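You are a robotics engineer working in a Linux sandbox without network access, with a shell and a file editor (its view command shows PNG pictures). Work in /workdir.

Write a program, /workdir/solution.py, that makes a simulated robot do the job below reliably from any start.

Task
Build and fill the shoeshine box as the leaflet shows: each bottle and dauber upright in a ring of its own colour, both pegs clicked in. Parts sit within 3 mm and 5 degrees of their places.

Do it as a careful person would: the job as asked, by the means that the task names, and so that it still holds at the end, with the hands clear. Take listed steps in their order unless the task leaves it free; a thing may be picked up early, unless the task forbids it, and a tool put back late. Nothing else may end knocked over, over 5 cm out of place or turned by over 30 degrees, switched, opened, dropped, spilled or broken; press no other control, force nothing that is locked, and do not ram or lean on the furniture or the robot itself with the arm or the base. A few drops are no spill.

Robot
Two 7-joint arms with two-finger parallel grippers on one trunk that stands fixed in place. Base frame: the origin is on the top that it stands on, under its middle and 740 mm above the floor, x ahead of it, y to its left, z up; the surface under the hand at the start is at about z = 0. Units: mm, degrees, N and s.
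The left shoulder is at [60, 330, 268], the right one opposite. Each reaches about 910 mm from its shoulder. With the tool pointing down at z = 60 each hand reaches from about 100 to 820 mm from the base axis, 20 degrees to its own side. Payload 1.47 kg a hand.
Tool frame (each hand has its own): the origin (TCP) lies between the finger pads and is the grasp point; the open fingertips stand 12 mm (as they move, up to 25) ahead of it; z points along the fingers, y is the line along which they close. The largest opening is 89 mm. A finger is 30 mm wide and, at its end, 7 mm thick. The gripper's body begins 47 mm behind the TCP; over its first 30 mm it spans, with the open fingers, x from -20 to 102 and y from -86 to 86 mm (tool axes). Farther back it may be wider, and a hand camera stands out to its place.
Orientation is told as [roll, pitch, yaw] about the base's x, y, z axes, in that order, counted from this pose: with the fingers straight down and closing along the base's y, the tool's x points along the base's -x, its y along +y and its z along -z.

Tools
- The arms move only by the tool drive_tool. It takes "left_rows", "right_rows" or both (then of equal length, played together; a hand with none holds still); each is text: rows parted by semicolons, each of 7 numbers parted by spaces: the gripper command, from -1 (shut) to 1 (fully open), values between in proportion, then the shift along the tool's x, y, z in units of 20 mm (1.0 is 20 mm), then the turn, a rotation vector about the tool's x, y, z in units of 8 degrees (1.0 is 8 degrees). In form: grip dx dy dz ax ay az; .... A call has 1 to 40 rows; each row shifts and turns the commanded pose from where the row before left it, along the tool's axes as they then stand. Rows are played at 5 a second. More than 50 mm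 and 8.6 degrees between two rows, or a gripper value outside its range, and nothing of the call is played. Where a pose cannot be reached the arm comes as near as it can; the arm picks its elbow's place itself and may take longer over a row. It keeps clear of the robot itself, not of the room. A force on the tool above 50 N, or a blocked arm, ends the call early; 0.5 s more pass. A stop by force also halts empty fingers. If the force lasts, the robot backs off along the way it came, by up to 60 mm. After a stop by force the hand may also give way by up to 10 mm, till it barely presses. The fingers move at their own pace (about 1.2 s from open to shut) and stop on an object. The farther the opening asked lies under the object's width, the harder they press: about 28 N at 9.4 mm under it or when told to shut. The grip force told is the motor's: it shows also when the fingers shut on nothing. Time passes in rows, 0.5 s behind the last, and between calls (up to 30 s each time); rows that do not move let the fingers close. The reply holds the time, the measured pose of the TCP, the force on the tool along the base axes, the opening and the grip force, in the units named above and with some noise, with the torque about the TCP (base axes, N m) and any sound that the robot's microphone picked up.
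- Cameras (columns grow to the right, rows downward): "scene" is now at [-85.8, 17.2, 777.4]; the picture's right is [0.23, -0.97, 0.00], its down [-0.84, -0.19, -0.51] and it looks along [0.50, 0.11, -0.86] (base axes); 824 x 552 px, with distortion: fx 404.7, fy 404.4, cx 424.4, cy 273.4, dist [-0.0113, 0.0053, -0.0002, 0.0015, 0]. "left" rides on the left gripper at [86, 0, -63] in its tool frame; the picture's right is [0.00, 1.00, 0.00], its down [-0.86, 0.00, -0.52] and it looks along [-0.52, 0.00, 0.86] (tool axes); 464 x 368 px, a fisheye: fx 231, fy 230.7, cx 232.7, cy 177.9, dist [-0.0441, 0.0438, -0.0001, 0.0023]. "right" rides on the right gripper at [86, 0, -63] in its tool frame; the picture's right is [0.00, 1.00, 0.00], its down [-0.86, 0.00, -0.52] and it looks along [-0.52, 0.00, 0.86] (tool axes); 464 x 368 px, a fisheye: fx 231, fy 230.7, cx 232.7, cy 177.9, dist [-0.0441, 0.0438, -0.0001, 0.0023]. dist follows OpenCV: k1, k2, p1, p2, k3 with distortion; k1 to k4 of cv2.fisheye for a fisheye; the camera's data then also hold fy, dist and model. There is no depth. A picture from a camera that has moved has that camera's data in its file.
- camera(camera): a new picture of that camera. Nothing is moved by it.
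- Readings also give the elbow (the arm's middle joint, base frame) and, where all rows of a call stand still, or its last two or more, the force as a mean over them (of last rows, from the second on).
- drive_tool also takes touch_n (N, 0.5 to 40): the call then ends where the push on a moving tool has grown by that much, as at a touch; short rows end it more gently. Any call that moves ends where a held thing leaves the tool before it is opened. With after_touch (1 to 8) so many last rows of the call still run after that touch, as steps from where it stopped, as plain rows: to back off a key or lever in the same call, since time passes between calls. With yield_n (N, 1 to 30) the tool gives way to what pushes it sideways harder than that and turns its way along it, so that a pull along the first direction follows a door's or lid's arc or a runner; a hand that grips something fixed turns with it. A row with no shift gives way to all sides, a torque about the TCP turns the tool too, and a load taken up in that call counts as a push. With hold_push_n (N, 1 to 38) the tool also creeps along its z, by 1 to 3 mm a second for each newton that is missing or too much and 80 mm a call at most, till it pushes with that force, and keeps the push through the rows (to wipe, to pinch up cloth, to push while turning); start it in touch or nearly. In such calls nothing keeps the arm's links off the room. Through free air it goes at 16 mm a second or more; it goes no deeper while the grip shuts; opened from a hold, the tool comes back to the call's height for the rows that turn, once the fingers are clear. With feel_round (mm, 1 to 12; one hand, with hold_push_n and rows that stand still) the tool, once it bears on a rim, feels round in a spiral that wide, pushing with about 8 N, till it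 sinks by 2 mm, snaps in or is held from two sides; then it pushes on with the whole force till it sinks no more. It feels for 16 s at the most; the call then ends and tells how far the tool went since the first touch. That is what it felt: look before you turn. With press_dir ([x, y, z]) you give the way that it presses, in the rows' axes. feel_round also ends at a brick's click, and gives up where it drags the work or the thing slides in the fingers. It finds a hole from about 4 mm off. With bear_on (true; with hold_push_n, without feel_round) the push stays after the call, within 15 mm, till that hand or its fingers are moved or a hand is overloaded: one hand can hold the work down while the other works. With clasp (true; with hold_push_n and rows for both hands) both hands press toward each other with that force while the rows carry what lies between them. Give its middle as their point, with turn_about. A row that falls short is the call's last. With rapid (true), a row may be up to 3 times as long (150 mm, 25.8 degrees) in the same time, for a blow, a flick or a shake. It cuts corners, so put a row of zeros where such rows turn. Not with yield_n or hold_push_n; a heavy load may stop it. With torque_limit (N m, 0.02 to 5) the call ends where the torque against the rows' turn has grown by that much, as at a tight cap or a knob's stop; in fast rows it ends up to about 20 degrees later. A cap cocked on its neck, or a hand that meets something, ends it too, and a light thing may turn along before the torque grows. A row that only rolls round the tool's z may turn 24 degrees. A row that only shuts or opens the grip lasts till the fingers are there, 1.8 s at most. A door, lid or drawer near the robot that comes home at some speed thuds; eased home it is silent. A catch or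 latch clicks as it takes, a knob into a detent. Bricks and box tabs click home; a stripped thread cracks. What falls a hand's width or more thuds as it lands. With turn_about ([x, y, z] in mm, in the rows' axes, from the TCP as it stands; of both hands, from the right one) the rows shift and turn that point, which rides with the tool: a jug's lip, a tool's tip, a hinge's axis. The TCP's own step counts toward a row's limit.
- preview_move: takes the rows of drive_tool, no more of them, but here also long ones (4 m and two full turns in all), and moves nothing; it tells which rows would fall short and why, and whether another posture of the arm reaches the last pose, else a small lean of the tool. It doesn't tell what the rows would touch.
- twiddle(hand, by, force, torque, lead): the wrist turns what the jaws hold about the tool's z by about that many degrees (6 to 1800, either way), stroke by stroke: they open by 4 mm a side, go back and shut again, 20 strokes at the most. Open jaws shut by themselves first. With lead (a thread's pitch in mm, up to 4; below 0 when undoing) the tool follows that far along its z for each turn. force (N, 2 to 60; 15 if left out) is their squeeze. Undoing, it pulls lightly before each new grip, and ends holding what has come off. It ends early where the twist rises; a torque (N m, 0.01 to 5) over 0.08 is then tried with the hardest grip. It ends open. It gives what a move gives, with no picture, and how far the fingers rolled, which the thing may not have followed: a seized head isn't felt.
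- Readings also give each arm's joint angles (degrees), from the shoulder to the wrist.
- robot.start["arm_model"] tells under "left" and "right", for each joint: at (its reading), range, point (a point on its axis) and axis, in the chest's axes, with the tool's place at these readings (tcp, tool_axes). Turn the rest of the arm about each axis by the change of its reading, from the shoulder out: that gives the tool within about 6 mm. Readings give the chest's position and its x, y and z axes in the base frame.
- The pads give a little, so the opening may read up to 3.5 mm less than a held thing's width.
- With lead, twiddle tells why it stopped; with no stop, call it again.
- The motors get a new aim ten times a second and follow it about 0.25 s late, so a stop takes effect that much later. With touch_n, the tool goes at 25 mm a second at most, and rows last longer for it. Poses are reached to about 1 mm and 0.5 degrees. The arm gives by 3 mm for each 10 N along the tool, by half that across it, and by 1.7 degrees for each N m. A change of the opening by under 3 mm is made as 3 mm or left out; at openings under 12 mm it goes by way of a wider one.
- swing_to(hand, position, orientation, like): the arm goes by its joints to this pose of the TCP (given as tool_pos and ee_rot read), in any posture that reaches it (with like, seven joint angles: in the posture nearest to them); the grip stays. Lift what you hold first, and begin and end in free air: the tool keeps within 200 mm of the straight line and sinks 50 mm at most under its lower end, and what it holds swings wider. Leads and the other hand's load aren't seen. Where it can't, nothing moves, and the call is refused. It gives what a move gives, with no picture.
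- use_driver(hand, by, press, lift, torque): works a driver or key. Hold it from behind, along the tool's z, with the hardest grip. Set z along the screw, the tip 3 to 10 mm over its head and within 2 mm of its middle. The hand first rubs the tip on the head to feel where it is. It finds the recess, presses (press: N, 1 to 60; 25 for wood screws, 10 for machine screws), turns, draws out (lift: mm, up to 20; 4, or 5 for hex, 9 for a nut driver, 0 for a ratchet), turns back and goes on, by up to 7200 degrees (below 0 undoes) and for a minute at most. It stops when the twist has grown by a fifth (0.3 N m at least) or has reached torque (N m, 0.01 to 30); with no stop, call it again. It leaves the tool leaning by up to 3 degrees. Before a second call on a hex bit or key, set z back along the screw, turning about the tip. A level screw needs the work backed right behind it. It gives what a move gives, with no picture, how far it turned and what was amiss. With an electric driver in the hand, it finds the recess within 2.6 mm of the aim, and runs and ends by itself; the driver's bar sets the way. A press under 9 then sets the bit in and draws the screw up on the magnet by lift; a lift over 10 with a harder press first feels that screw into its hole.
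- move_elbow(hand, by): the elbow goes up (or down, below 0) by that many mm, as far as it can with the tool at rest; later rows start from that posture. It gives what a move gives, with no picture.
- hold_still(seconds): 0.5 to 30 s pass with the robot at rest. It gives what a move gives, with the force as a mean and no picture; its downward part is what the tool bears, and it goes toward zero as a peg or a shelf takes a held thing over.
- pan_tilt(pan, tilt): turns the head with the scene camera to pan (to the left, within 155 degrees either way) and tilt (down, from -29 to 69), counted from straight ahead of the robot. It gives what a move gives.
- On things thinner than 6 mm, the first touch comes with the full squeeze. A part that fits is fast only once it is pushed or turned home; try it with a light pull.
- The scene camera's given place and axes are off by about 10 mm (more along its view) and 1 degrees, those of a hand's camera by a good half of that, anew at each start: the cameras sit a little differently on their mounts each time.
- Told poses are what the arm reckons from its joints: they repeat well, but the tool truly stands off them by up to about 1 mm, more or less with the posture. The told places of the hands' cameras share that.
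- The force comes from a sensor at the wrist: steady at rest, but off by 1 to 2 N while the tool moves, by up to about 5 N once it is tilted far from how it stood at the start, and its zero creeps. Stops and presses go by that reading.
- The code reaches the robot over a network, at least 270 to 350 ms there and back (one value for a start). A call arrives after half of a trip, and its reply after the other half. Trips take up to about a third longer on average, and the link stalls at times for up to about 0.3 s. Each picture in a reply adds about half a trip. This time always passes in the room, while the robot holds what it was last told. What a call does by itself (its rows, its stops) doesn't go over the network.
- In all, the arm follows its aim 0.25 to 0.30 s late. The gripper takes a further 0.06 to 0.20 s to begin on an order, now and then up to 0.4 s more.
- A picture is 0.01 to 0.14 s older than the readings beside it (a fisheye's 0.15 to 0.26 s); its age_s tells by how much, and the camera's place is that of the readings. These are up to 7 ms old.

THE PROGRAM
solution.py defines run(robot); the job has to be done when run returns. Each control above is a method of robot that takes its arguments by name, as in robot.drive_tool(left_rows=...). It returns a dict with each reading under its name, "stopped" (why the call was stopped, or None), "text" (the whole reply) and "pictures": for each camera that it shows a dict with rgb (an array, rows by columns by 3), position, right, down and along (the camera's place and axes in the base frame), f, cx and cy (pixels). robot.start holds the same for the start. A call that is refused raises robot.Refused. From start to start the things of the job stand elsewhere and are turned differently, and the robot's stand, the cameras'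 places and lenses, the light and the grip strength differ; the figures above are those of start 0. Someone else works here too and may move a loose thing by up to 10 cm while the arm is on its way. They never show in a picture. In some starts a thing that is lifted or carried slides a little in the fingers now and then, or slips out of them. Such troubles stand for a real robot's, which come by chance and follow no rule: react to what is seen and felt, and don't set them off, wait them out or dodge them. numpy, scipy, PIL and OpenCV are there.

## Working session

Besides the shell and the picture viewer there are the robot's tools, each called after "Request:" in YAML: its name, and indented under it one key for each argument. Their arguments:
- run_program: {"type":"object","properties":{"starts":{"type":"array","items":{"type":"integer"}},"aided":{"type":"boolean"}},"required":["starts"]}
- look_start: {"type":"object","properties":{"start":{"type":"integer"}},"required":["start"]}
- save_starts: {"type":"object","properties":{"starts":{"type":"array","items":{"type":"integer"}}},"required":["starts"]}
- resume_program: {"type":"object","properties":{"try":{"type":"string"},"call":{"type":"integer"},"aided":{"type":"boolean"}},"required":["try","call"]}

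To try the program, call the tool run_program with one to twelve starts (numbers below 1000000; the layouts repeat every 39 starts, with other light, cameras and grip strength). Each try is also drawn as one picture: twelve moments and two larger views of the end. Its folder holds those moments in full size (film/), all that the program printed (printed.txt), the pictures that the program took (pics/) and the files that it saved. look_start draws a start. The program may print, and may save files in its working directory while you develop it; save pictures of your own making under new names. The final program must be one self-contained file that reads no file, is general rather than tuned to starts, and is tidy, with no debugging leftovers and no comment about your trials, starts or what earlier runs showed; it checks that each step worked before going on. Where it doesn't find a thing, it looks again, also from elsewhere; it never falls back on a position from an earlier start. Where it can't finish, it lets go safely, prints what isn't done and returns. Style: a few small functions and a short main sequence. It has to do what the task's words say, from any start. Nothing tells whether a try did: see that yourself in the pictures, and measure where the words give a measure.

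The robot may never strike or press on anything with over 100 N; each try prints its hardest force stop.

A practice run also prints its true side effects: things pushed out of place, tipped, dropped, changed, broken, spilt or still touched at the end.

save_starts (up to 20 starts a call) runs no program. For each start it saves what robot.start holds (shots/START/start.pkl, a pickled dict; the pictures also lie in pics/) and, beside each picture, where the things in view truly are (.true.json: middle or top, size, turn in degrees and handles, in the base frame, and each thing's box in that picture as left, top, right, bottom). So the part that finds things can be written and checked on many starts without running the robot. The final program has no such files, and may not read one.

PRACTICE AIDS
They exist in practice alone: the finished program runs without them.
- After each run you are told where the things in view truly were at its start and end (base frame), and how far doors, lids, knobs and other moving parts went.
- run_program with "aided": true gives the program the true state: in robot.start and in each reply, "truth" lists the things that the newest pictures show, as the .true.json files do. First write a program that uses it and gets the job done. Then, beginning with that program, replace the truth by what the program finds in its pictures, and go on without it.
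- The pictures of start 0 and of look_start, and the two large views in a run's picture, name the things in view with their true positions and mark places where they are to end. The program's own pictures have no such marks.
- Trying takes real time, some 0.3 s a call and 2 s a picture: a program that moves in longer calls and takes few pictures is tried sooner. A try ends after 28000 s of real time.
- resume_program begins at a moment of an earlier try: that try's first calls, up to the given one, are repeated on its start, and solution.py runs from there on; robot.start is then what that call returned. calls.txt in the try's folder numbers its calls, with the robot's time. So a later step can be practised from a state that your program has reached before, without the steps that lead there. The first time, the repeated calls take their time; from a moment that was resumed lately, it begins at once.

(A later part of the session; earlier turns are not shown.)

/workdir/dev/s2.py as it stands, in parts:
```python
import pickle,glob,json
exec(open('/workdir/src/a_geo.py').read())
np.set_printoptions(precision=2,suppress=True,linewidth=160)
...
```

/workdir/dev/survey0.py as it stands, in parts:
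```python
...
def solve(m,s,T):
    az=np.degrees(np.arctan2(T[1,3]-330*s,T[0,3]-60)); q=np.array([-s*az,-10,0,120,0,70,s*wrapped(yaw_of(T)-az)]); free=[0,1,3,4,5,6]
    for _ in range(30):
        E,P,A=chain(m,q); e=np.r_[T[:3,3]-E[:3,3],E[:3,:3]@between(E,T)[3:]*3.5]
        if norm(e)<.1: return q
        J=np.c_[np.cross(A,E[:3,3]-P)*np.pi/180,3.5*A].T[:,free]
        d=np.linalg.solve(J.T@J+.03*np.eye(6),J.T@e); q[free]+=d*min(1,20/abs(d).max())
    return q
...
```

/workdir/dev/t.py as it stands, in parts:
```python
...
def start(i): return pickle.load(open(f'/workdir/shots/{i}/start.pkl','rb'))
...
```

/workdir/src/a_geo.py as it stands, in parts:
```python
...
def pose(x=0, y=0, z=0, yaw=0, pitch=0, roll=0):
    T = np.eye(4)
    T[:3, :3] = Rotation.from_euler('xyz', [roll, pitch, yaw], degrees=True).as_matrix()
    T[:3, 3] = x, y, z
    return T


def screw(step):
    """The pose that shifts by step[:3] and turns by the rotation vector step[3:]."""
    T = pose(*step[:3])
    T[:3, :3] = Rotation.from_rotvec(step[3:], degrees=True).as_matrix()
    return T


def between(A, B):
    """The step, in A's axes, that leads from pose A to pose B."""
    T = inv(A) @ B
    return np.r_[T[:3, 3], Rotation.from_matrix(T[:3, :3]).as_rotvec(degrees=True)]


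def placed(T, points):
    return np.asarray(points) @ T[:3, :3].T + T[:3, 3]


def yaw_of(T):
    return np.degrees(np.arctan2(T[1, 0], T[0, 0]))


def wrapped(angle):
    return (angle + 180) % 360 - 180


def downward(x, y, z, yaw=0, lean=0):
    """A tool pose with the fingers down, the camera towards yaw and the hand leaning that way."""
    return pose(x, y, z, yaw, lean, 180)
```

View /workdir/v/a.png

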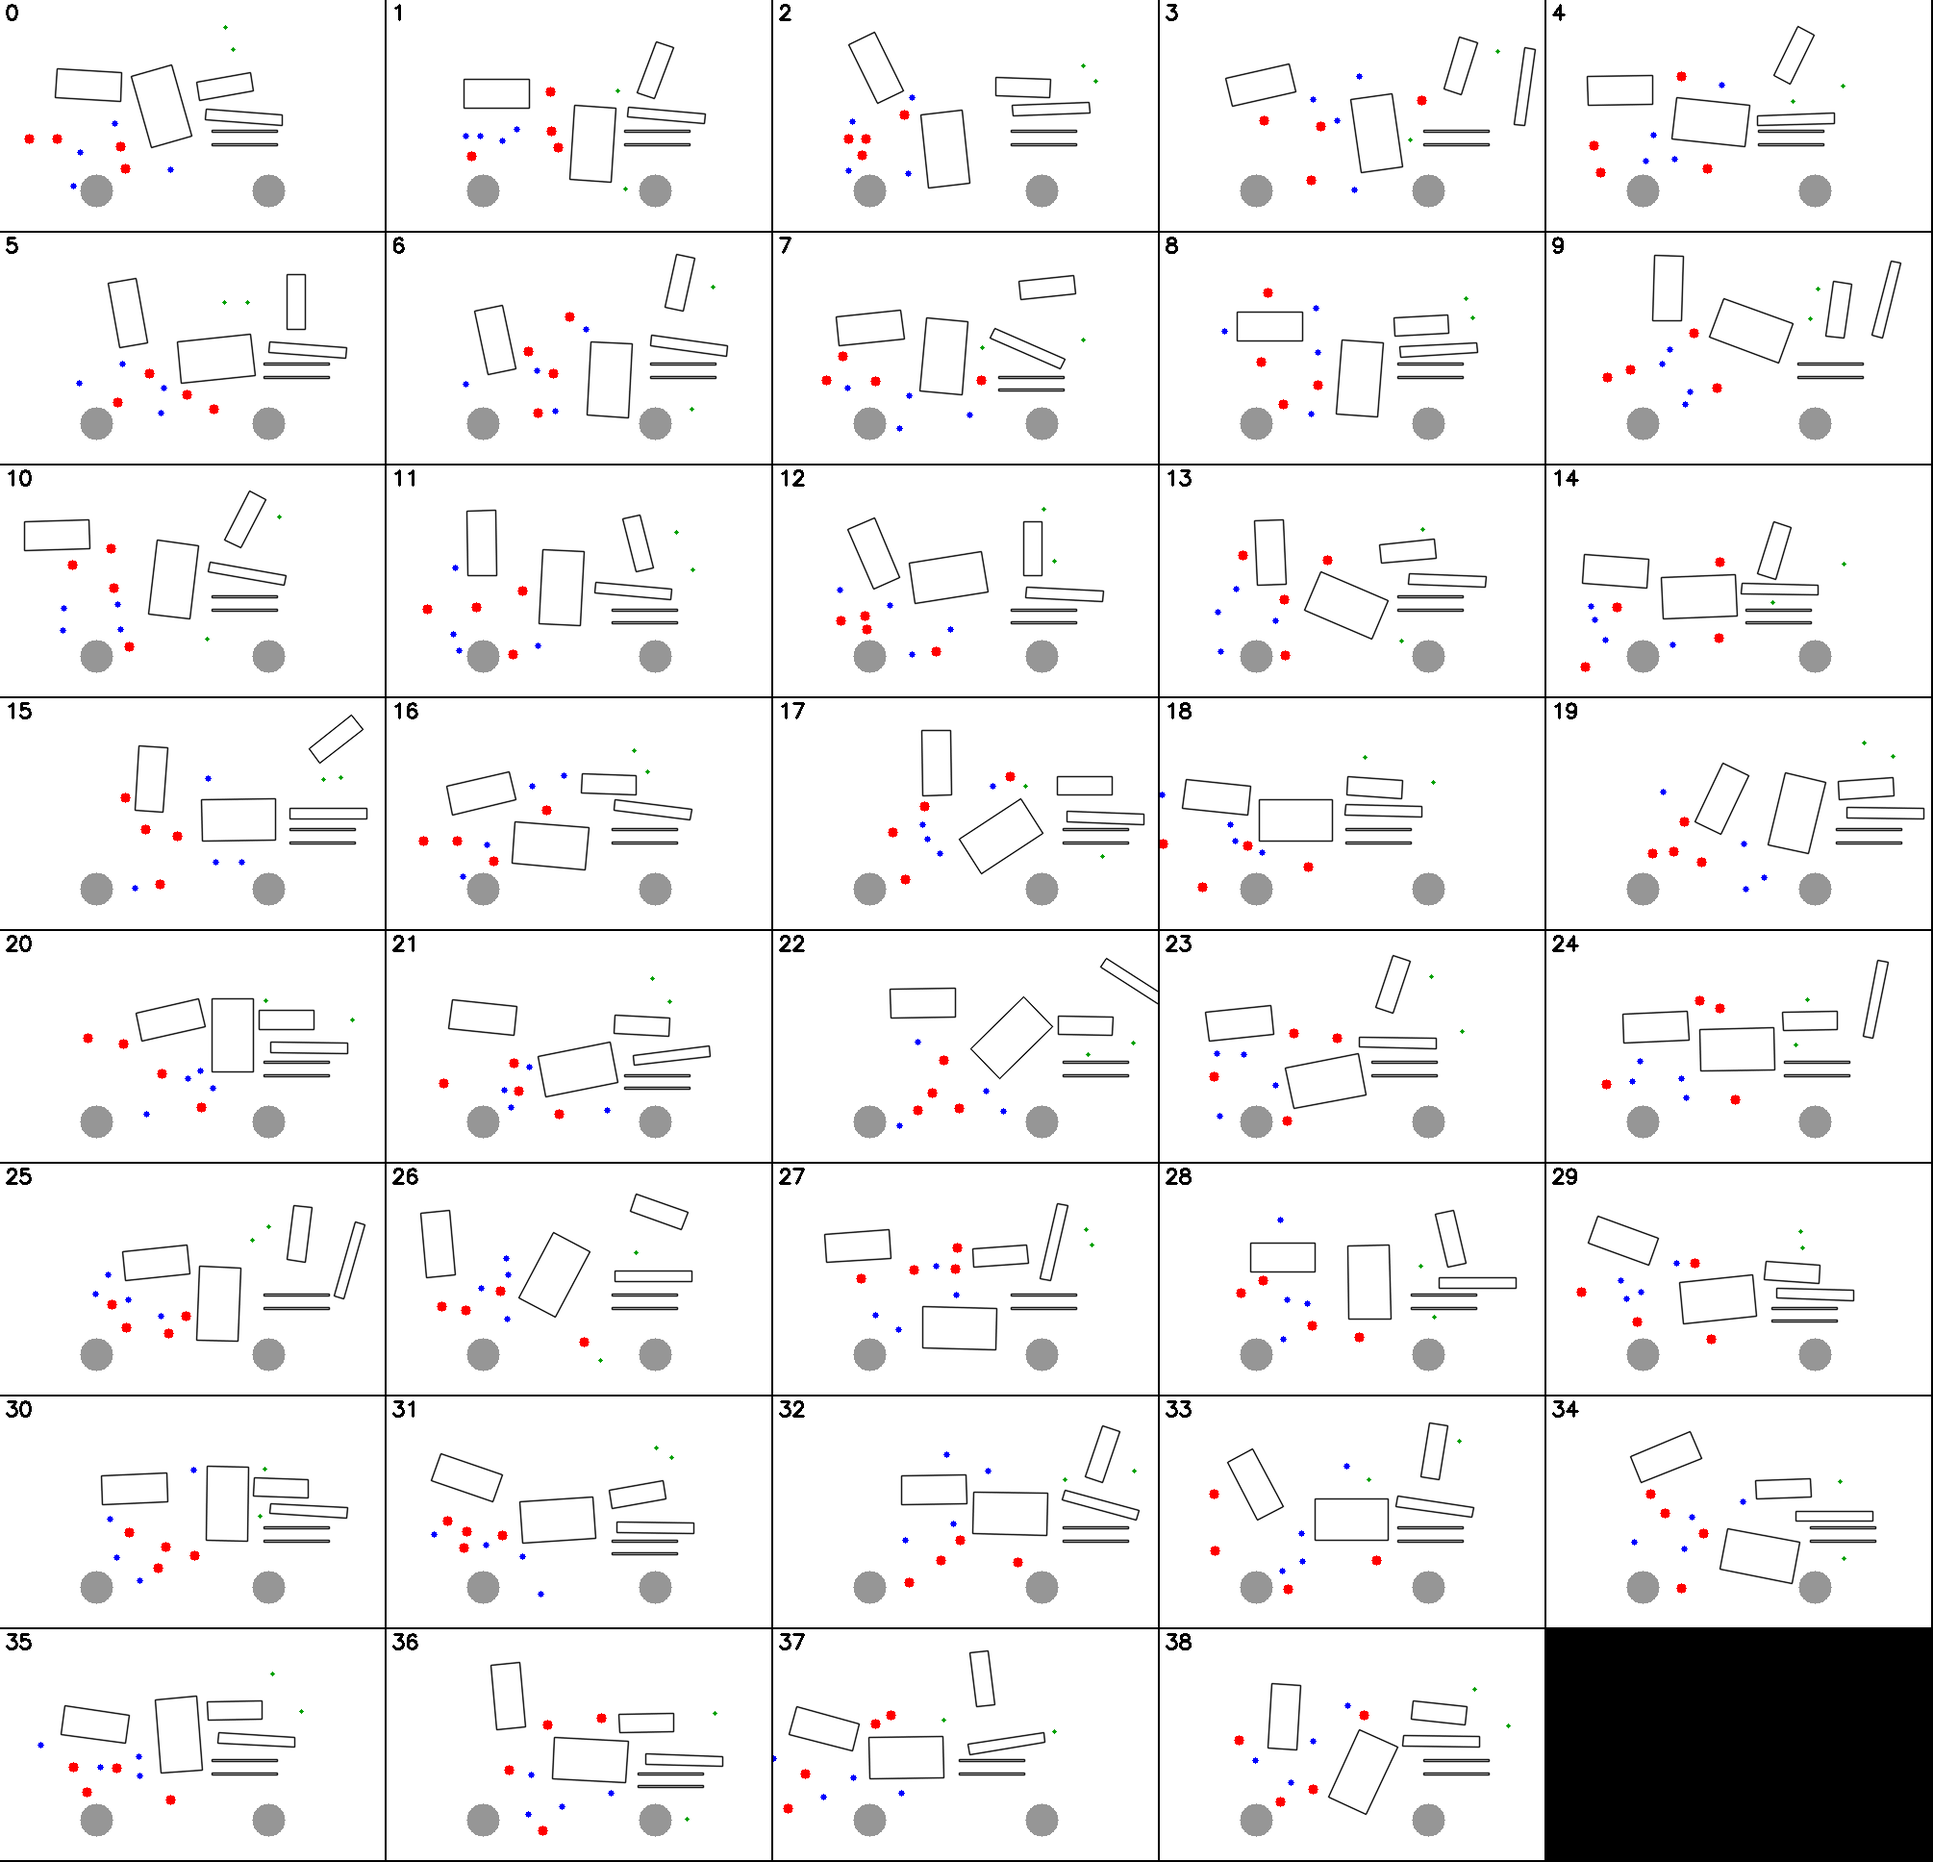

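```bash
cd /workdir; python3 - <<'E'
s=open('src/a_geo.py').read()
s=s.replace('''    T = pose(*step[:3])
    T[:3, :3] = Rotation.from_rotvec(step[3:], degrees=True).as_matrix()
    return T
''','''    T = np.eye(4)
    T[:3, :3], T[:3, 3] = cv2.Rodrigues(np.radians(step[3:]))[0], step[:3]
    return T
''')
open('src/a_geo.py','w').write(s)
E
cat > src/d_arm.py <<'E'


# ---------------------------------------------------------------- arms

class Arm:
    def __init__(self, robot, name, side):
        self.robot, self.name, self.side, self.model = robot, name, side, robot.start['arm_model'][name]
        self.chest = pose(*robot.start['chest position'])
        self.shoulder = placed(self.chest, self.model['point'][0])
        self.mount, self.bias, self.opening = np.eye(4), np.zeros(3), 89
        self.read(robot.start)

    def read(self, reply):
        own = {key[len(self.name) + 1:]: value for key, value in reply.items() if key.startswith(self.name)}
        self.tool = pose(*(own['tool_pos'] + self.bias), *own['ee_rot'][::-1]) @ pose(pitch=180)
        self.joints, self.width, self.force = np.array(own['joint angles']), own['grip_width'], own['wrist_force']
        self.reply = reply
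        return reply['stopped']

    def chain(self, joints):
        """The tool's pose, and a point and the axis of each joint, at these angles."""
        T, points, axes = self.chest, [], []
        for point, axis, turn in zip(self.model['point'], np.array(self.model['axis']), joints - self.model['at']):
            points.append(placed(T, point))
            axes.append(T[:3, :3] @ axis)
            T = T @ screw(np.r_[point, axis * turn]) @ screw(np.r_[np.negative(point), 0, 0, 0])
        return T @ np.r_[np.c_[np.transpose(self.model['tool_axes']), self.model['tcp']], [[0, 0, 0, 1]]], points, axes

    def bearing(self, T):
        x, y, _ = T[:3, 3] - self.shoulder
        return np.degrees(np.arctan2(y, x))

    def posture(self, T):
        """Joint angles that give this pose with the elbow straight above."""
        bearing, free = self.bearing(T), [0, 1, 3, 4, 5, 6]
        joints = np.array([-self.side * bearing, -10, 0, 120, 0, 70, self.side * wrapped(yaw_of(T) - bearing)])
        for _ in range(30):
            tool, points, axes = self.chain(joints)
            miss = np.r_[T[:3, 3] - tool[:3, 3], 3.5 * tool[:3, :3] @ between(tool, T)[3:]]
            if norm(miss) < .1:
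                break
            slope = np.c_[np.radians(np.cross(axes, tool[:3, 3] - points)), 3.5 * np.array(axes)].T[:, free]
            step = np.linalg.solve(slope.T @ slope + .03 * np.eye(6), slope.T @ miss)
            joints[free] += step * min(1, 20 / abs(step).max())
        return joints

    def swing(self, T):
        turn = Rotation.from_matrix((T @ pose(pitch=180))[:3, :3]).as_euler('xyz', degrees=True)
        return self.read(self.robot.swing_to(hand=self.name, position=(T[:3, 3] - self.bias).tolist(),
                                             orientation=turn.tolist(), like=self.posture(T).tolist()))

    def rows(self, T, pace):
        way = between(self.tool, T)
        count = int(max(norm(way[:3]) / pace, norm(way[3:]) / min(pace, 7))) + 1
        steps = [between(screw(way * k / count), screw(way * (k + 1) / count)) / [20, 20, 20, 8, 8, 8] for k in range(count)]
        return [' '.join(f'{v:.5f}' for v in (self.opening / 44.5 - 1, *step)) for step in steps]

    def move(self, T, pace=35, **options):
        """Go straight to a pose, by pace mm a row. Gives why the move was stopped, if it was."""
        rows = self.rows(T, pace)
        for k in range(0, len(rows), 40):
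            stopped = self.read(self.robot.drive_tool(**{self.name + '_rows': '; '.join(rows[k:k + 40])}, **options))
            if stopped:
                return stopped

    def fingers(self, opening):
        self.opening = opening
        return self.move(self.tool)
E
cat > dev/run.py <<'E'
import glob as _g, pickle, time
for _f in sorted(_g.glob('/workdir/src/*.py')): exec(compile(open(_f).read(),_f,'exec'))
np.set_printoptions(precision=2,suppress=True,linewidth=170)
E
cat > solution.py <<'E'
exec(open('/workdir/dev/run.py').read())
def run(robot):
    L,R=Arm(robot,'left',1),Arm(robot,'right',-1)
    L.swing(downward(150,620,360,85,-10)); R.swing(downward(150,-620,360,-85,-10))
    az=-50
    for psi in(0,45,90,135):
      for lean in(0,15,30):
        if psi==135 and lean: continue
        for r in(90,110,130,150,170,200):
            T=downward(60+r*np.cos(np.radians(az)),-330+r*np.sin(np.radians(az)),290,az+psi,lean)
            q=R.posture(T); E=R.chain(q)[0]
            try: R.swing(T)
            except robot.Refused as e: print(psi,lean,r,'refused',q.round(),str(e)[:90]); continue
            q1=R.joints; G=pose(z=-235)@T
            t=robot.preview_move(right_rows='; '.join(R.rows(G,35)))
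            st=R.move(G)
            print(psi,lean,r,'up',q1.round().astype(int),'d%.0f'%abs(q-q1).max(),'down',R.joints.round().astype(int),'miss',between(G,R.tool).round(),st,t['every row is in reach'])
            R.move(T); R.move(downward(60+260*np.cos(np.radians(az)),-330+260*np.sin(np.radians(az)),330,az+psi,lean))
            if t['every row is in reach'] and abs(q-q1).max()<6 and r>=130: break
E
```

```text
(no output)
```

Request:
run_program:
  starts: [18]
  aided: true

```text
start 18: the program crashed; ended at 11 s after 5 calls; force stops 0; side effects: none; picture: runs/012_start18/film.png
truly, at the start (base frame, mm): shoeshine frame middle [325.0, 180.0, 75.0], turned -90.0 degrees; side board middle [240.0, -140.0, 31.0], turned -90.0 degrees; side board middle [290.0, -140.0, 31.0], turned -90.0 degrees; cream bottle middle [67.0, 539.0, 44.0], turned -148.0 degrees; cream dauber middle [203.0, 310.0, 43.0], turned -116.0 degrees; cream bottle middle [147.0, 130.0, 44.0], turned -162.0 degrees; cream dauber middle [308.0, 430.0, 43.0], turned 123.0 degrees; cream bottle middle [234.0, 689.0, 44.0], turned -108.0 degrees; cream dauber middle [425.0, 693.0, 43.0], turned -58.0 degrees; cream bottle middle [228.0, 364.0, 44.0], turned 11.0 degrees; cream dauber middle [245.0, 414.0, 43.0], turned -94.0 degrees; hole plate middle [414.0, 485.0, 16.0], turned -96.0 degrees; top bar middle [363.0, -159.0, 19.0], turned -91.0 degrees; footrest middle [451.0, -124.0, 14.0], turned -94.0 degrees; lock peg middle [570.0, -88.0, 21.0], turned 69.0 degrees; lock peg middle [471.0, -349.0, 21.0], turned 180.0 degrees
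truly, at the end (base frame, mm): shoeshine frame middle [325.0, 180.0, 75.0], turned -90.0 degrees; side board middle [240.0, -140.0, 31.0], turned -90.0 degrees; side board middle [290.0, -140.0, 31.0], turned -90.0 degrees; cream bottle middle [67.0, 539.0, 44.0], turned -148.0 degrees; cream dauber middle [203.0, 310.0, 43.0], turned -116.0 degrees; cream bottle middle [147.0, 130.0, 44.0], turned -162.0 degrees; cream dauber middle [308.0, 430.0, 43.0], turned 123.0 degrees; cream bottle middle [234.0, 689.0, 44.0], turned -108.0 degrees; cream dauber middle [425.0, 693.0, 43.0], turned -58.0 degrees; cream bottle middle [228.0, 364.0, 44.0], turned 11.0 degrees; cream dauber middle [245.0, 414.0, 43.0], turned -94.0 degrees; hole plate middle [414.0, 485.0, 16.0], turned -96.0 degrees; top bar middle [363.0, -159.0, 19.0], turned -91.0 degrees; footrest middle [451.0, -124.0, 14.0], turned -94.0 degrees; lock peg middle [570.0, -88.0, 21.0], turned 69.0 degrees; lock peg middle [471.0, -349.0, 21.0], turned 180.0 degrees
Traceback (most recent call last):
  File "solution.py", line 17, in run
    print(psi,lean,r,'up',q1.round().astype(int),'d%.0f'%abs(q-q1).max(),'down',R.joints.round().astype(int),'miss',between(G,R.tool).round(),st,t['every row is in reach'])
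                                                                                                                                                 ~^^^^^^^^^^^^^^^^^^^^^^^^^
KeyError: 'every row is in reach'
```

```bash
cd /workdir; sed -i "s/t\['every row is in reach'\]/('every row is in reach' in t)/g" solution.py; cat runs/012_start18/printed.txt | head; cat runs/012_start18/calls.txt | cut -c1-300
```

```text
Traceback (most recent call last):
  File "solution.py", line 17, in run
    print(psi,lean,r,'up',q1.round().astype(int),'d%.0f'%abs(q-q1).max(),'down',R.joints.round().astype(int),'miss',between(G,R.tool).round(),st,t['every row is in reach'])
                                                                                                                                                 ~^^^^^^^^^^^^^^^^^^^^^^^^^
KeyError: 'every row is in reach'
1 3.5 s swing_to
2 7.5 s swing_to
3 9.4 s swing_to
4 9.8 s preview_move
5 11.2 s drive_tool
```

Request:
run_program:
  starts: [18]
  aided: true

```text
start 18: the program ran to its end; ended at 256 s after 152 calls; force stops 0; side effects: none; picture: runs/013_start18/film.png
truly, at the start (base frame, mm): shoeshine frame middle [325.0, 180.0, 75.0], turned -90.0 degrees; side board middle [240.0, -140.0, 31.0], turned -90.0 degrees; side board middle [290.0, -140.0, 31.0], turned -90.0 degrees; cream bottle middle [67.0, 539.0, 44.0], turned -148.0 degrees; cream dauber middle [203.0, 310.0, 43.0], turned -116.0 degrees; cream bottle middle [147.0, 130.0, 44.0], turned -162.0 degrees; cream dauber middle [308.0, 430.0, 43.0], turned 123.0 degrees; cream bottle middle [234.0, 689.0, 44.0], turned -108.0 degrees; cream dauber middle [425.0, 693.0, 43.0], turned -58.0 degrees; cream bottle middle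 [228.0, 364.0, 44.0], turned 11.0 degrees; cream dauber middle [245.0, 414.0, 43.0], turned -94.0 degrees; hole plate middle [414.0, 485.0, 16.0], turned -96.0 degrees; top bar middle [363.0, -159.0, 19.0], turned -91.0 degrees; footrest middle [451.0, -124.0, 14.0], turned -94.0 degrees; lock peg middle [570.0, -88.0, 21.0], turned 69.0 degrees; lock peg middle [471.0, -349.0, 21.0], turned 180.0 degrees
truly, at the end (base frame, mm): shoeshine frame middle [325.0, 180.0, 75.0], turned -90.0 degrees; side board middle [240.0, -140.0, 31.0], turned -90.0 degrees; side board middle [290.0, -140.0, 31.0], turned -90.0 degrees; cream bottle middle [67.0, 539.0, 44.0], turned -148.0 degrees; cream dauber middle [203.0, 310.0, 43.0], turned -116.0 degrees; cream bottle middle [147.0, 130.0, 44.0], turned -162.0 degrees; cream dauber middle [308.0, 430.0, 43.0], turned 123.0 degrees; cream bottle middle [234.0, 689.0, 44.0], turned -108.0 degrees; cream dauber middle [425.0, 693.0, 43.0], turned -58.0 degrees; cream bottle middle [228.0, 364.0, 44.0], turned 11.0 degrees; cream dauber middle [245.0, 414.0, 43.0], turned -94.0 degrees; hole plate middle [414.0, 485.0, 16.0], turned -96.0 degrees; top bar middle [363.0, -159.0, 19.0], turned -91.0 degrees; footrest middle [451.0, -124.0, 14.0], turned -94.0 degrees; lock peg middle [570.0, -88.0, 21.0], turned 69.0 degrees; lock peg middle [471.0, -349.0, 21.0], turned 180.0 degrees
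 it found no way there; nothing moved
45 30 110 refused [-25. -52.   0. 147. -11. 114. -22.] it found no way there; nothing moved
45 30 130 up [-26 -48   0 145 -12 111 -23] d1 down [-26 -26  -4 173 -16  61 -13] miss [-1. -1. -0. -0. -0. -0.] None True
90 0 90 refused [-50. -84.   0. 155.  -0. 109. -90.] it found no way there; nothing moved
90 0 110 refused [-50. -79.   0. 154.  -0. 105. -90.] it found no way there; nothing moved
90 0 130 up [-48 -74  -1 154  -1 100 -89] d2 down [-48 -77  -1 159  -1  98 -88] miss [  -0.    0. -208.    0.   -0.    0.] None False
90 0 150 up [-48 -70  -1 153  -1  97 -88] d2 down [-48 -74  -1 164  -1  90 -88] miss [   1.   -0. -175.    0.   -0.    0.] None False
90 0 170 up [-49 -65   0 152   0  93 -89] d1 down [  -5 -104  -80  181  -79  104  -44] miss [-1. -0. -0.  0. -0. -0.] None True
90 15 90 refused [-11. -78.   0. 154. -13. 114. -55.] it found no way there; nothing moved
90 15 110 refused [-17. -75.   0. 154. -13. 109. -61.] it found no way there; nothing moved
90 15 130 refused [-22. -71.   0. 153. -14. 104. -65.] it found no way there; nothing moved
90 15 150 up [-24 -67  -1 152 -15 101 -66] d2 down [-48 -76  21 177   6  80 -84] miss [-25.   0. -93.   0.  -0.  -0.] None False
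90 15 170 up [-27 -62  -1 151 -15  97 -69] d2 down [  1 -60 -52 181 -62  72 -34] miss [ 1. -2.  1.  0.  0. -0.] None True
90 30 90 refused [  8. -68.   0. 153. -18. 120. -37.] it found no way there; nothing moved
90 30 110 refused [  2. -65.   0. 153. -20. 116. -43.] it found no way there; nothing moved
90 30 130 refused [ -3. -62.   0. 152. -22. 111. -47.] it found no way there; nothing moved
90 30 150 up [ -7 -59   0 151 -23 108 -51] d1 down [-35 -59  29 178  -2  72 -62] miss [-30.  -1. -52.   0.   0.   0.] None False
90 30 170 up [-11 -55   0 150 -24 104 -53] d1 down [-15 -31  -6 178 -36  55 -34] miss [-1. -1. -0.  0. -0. -0.] None True
135 0 90 refused [ -50.  -84.    0.  155.   -0.  109. -135.] it found no way there; nothing moved
135 0 110 refused [ -50.  -79.    0.  154.   -0.  105. -135.] it found no way there; nothing moved
135 0 130 up [ -45  -75   -2  154   -2  101 -131] d5 down [  -2 -115  -53  181  -52  115  -86] miss [  0.   2. -56.   0.   0.  -0.] None False
135 0 150 up [ -50  -70    0  153    0   97 -135] d0 down [  -2 -116  -68  181  -67  115  -86] miss [ -1.   1. -31.   0.   0.  -0.] None False
135 0 170 up [ -46  -65   -2  152   -2   93 -132] d4 down [  -6 -103  -79  181  -79  102  -90] miss [ 0.  0.  0. -0.  0. -0.] None True
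```

```bash
cd /workdir; head -22 runs/013_start18/printed.txt | cut -c1-170 | sed 's/it found no way there; nothing moved//'; sed -n 23,28p runs/013_start18/printed.txt | cut -c1-170| sed 's/it found no way there; nothing moved//'
```

```text
0 0 90 up [-49 -84   0 155   0 109   1] d2 down [-48 -91  -1 165  -1 106   1] miss [  -0.   -0. -185.    0.   -0.    0.] None False
0 0 110 up [-48 -79   0 154   0 105   1] d2 down [-48 -87  -1 167  -1 100   2] miss [  -0.   -0. -172.    0.   -0.    0.] None False
0 0 130 up [-48 -75  -1 154  -1 101   2] d2 down [-36 -91 -16 181 -15  90  15] miss [ -0.  -0. -86.   0.   0.   0.] None False
0 0 150 up [-51 -70   0 153   0  97  -1] d1 down [  -2 -115  -68  181  -67  115   49] miss [  1.  -1. -30.   0.  -0.   0.] None False
0 0 170 up [-49 -65  -1 152  -1  93   1] d1 down [  -6 -103  -79  181  -79  102   46] miss [-0.  1. -1.  0.  0.  0.] None True
0 15 90 up [-48 -67  -1 150   0 112   1] d2 down [-48 -73  -2 165  -1 103   1] miss [ -41.    0. -152.    0.   -0.   -0.] None False
0 15 110 up [-50 -63   0 149   0 109   0] d0 down [-11 -78 -65 181 -55  90  39] miss [-1. -0. -0.  0. -0.  0.] None True
0 15 130 up [-48 -58  -1 148   0 106   1] d2 down [-29 -48 -32 181 -26  62  18] miss [-0. -0.  0. -0. -0. -0.] None True
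0 30 90 up [-49 -53  -1 146   0 116   1] d1 down [  12 -101  -86  169  -61  119   61] miss [-1. -1.  0. -0. -0.  0.] None True
0 30 110 up [-48 -48  -1 144   0 113   1] d2 down [-48 -26  -2 174  -1  63   1] miss [-1.  1. -0. -0. -0. -0.] None True
0 30 130 up [-50 -43   0 142   0 111   0] d0 down [-48 -21  -2 170  -1  61   0] miss [-1. -0. -1.  0. -0. -0.] None True
45 0 90 refused [-50. -84.   0. 155.  -0. 109. -45.] 
45 0 110 up [-49 -79   0 154   0 105 -44] d1 down [-32 -87  -8 165  -9 102 -29] miss [   0.   -0. -177.    0.   -0.    0.] None False
45 0 130 up [-49 -75   0 154   0 101 -44] d1 down [  -3 -116  -52  181  -51  115    3] miss [  0.   0. -57.   0.  -0.   0.] None False
45 0 150 up [-48 -70  -1 153  -1  97 -44] d2 down [  -3 -116  -68  181  -67  115    4] miss [  0.  -0. -29.   0.  -0.   0.] None False
45 0 170 up [-50 -65   0 152   0  93 -45] d0 down [  -5 -103  -79  181  -79  103    1] miss [-0.  0. -0.  0. -0.  0.] None True
45 15 90 refused [-30. -70.   0. 151.  -7. 112. -27.] 
45 15 110 refused [-33. -66.   0. 150.  -7. 109. -29.] 
45 15 130 up [-34 -62   0 149  -8 105 -31] d0 down [ -3 -63 -52 181 -52  77   2] miss [ 1. -0. -0. -0. -0. -0.] None True
45 30 90 refused [-22. -56.   0. 148. -10. 116. -19.] 
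45 30 110 refused [-25. -52.   0. 147. -11. 114. -22.] 
45 30 130 up [-26 -48   0 145 -12 111 -23] d1 down [-26 -26  -4 173 -16  61 -13] miss [-1. -1. -0. -0. -0. -0.] None True
90 0 90 refused [-50. -84.   0. 155.  -0. 109. -90.] 
90 0 110 refused [-50. -79.   0. 154.  -0. 105. -90.] 
90 0 130 up [-48 -74  -1 154  -1 100 -89] d2 down [-48 -77  -1 159  -1  98 -88] miss [  -0.    0. -208.    0.   -0.    0.] None False
90 0 150 up [-48 -70  -1 153  -1  97 -88] d2 down [-48 -74  -1 164  -1  90 -88] miss [   1.   -0. -175.    0.   -0.    0.] None False
90 0 170 up [-49 -65   0 152   0  93 -89] d1 down [  -5 -104  -80  181  -79  104  -44] miss [-1. -0. -0.  0. -0. -0.] None True
90 15 90 refused [-11. -78.   0. 154. -13. 114. -55.] 
```

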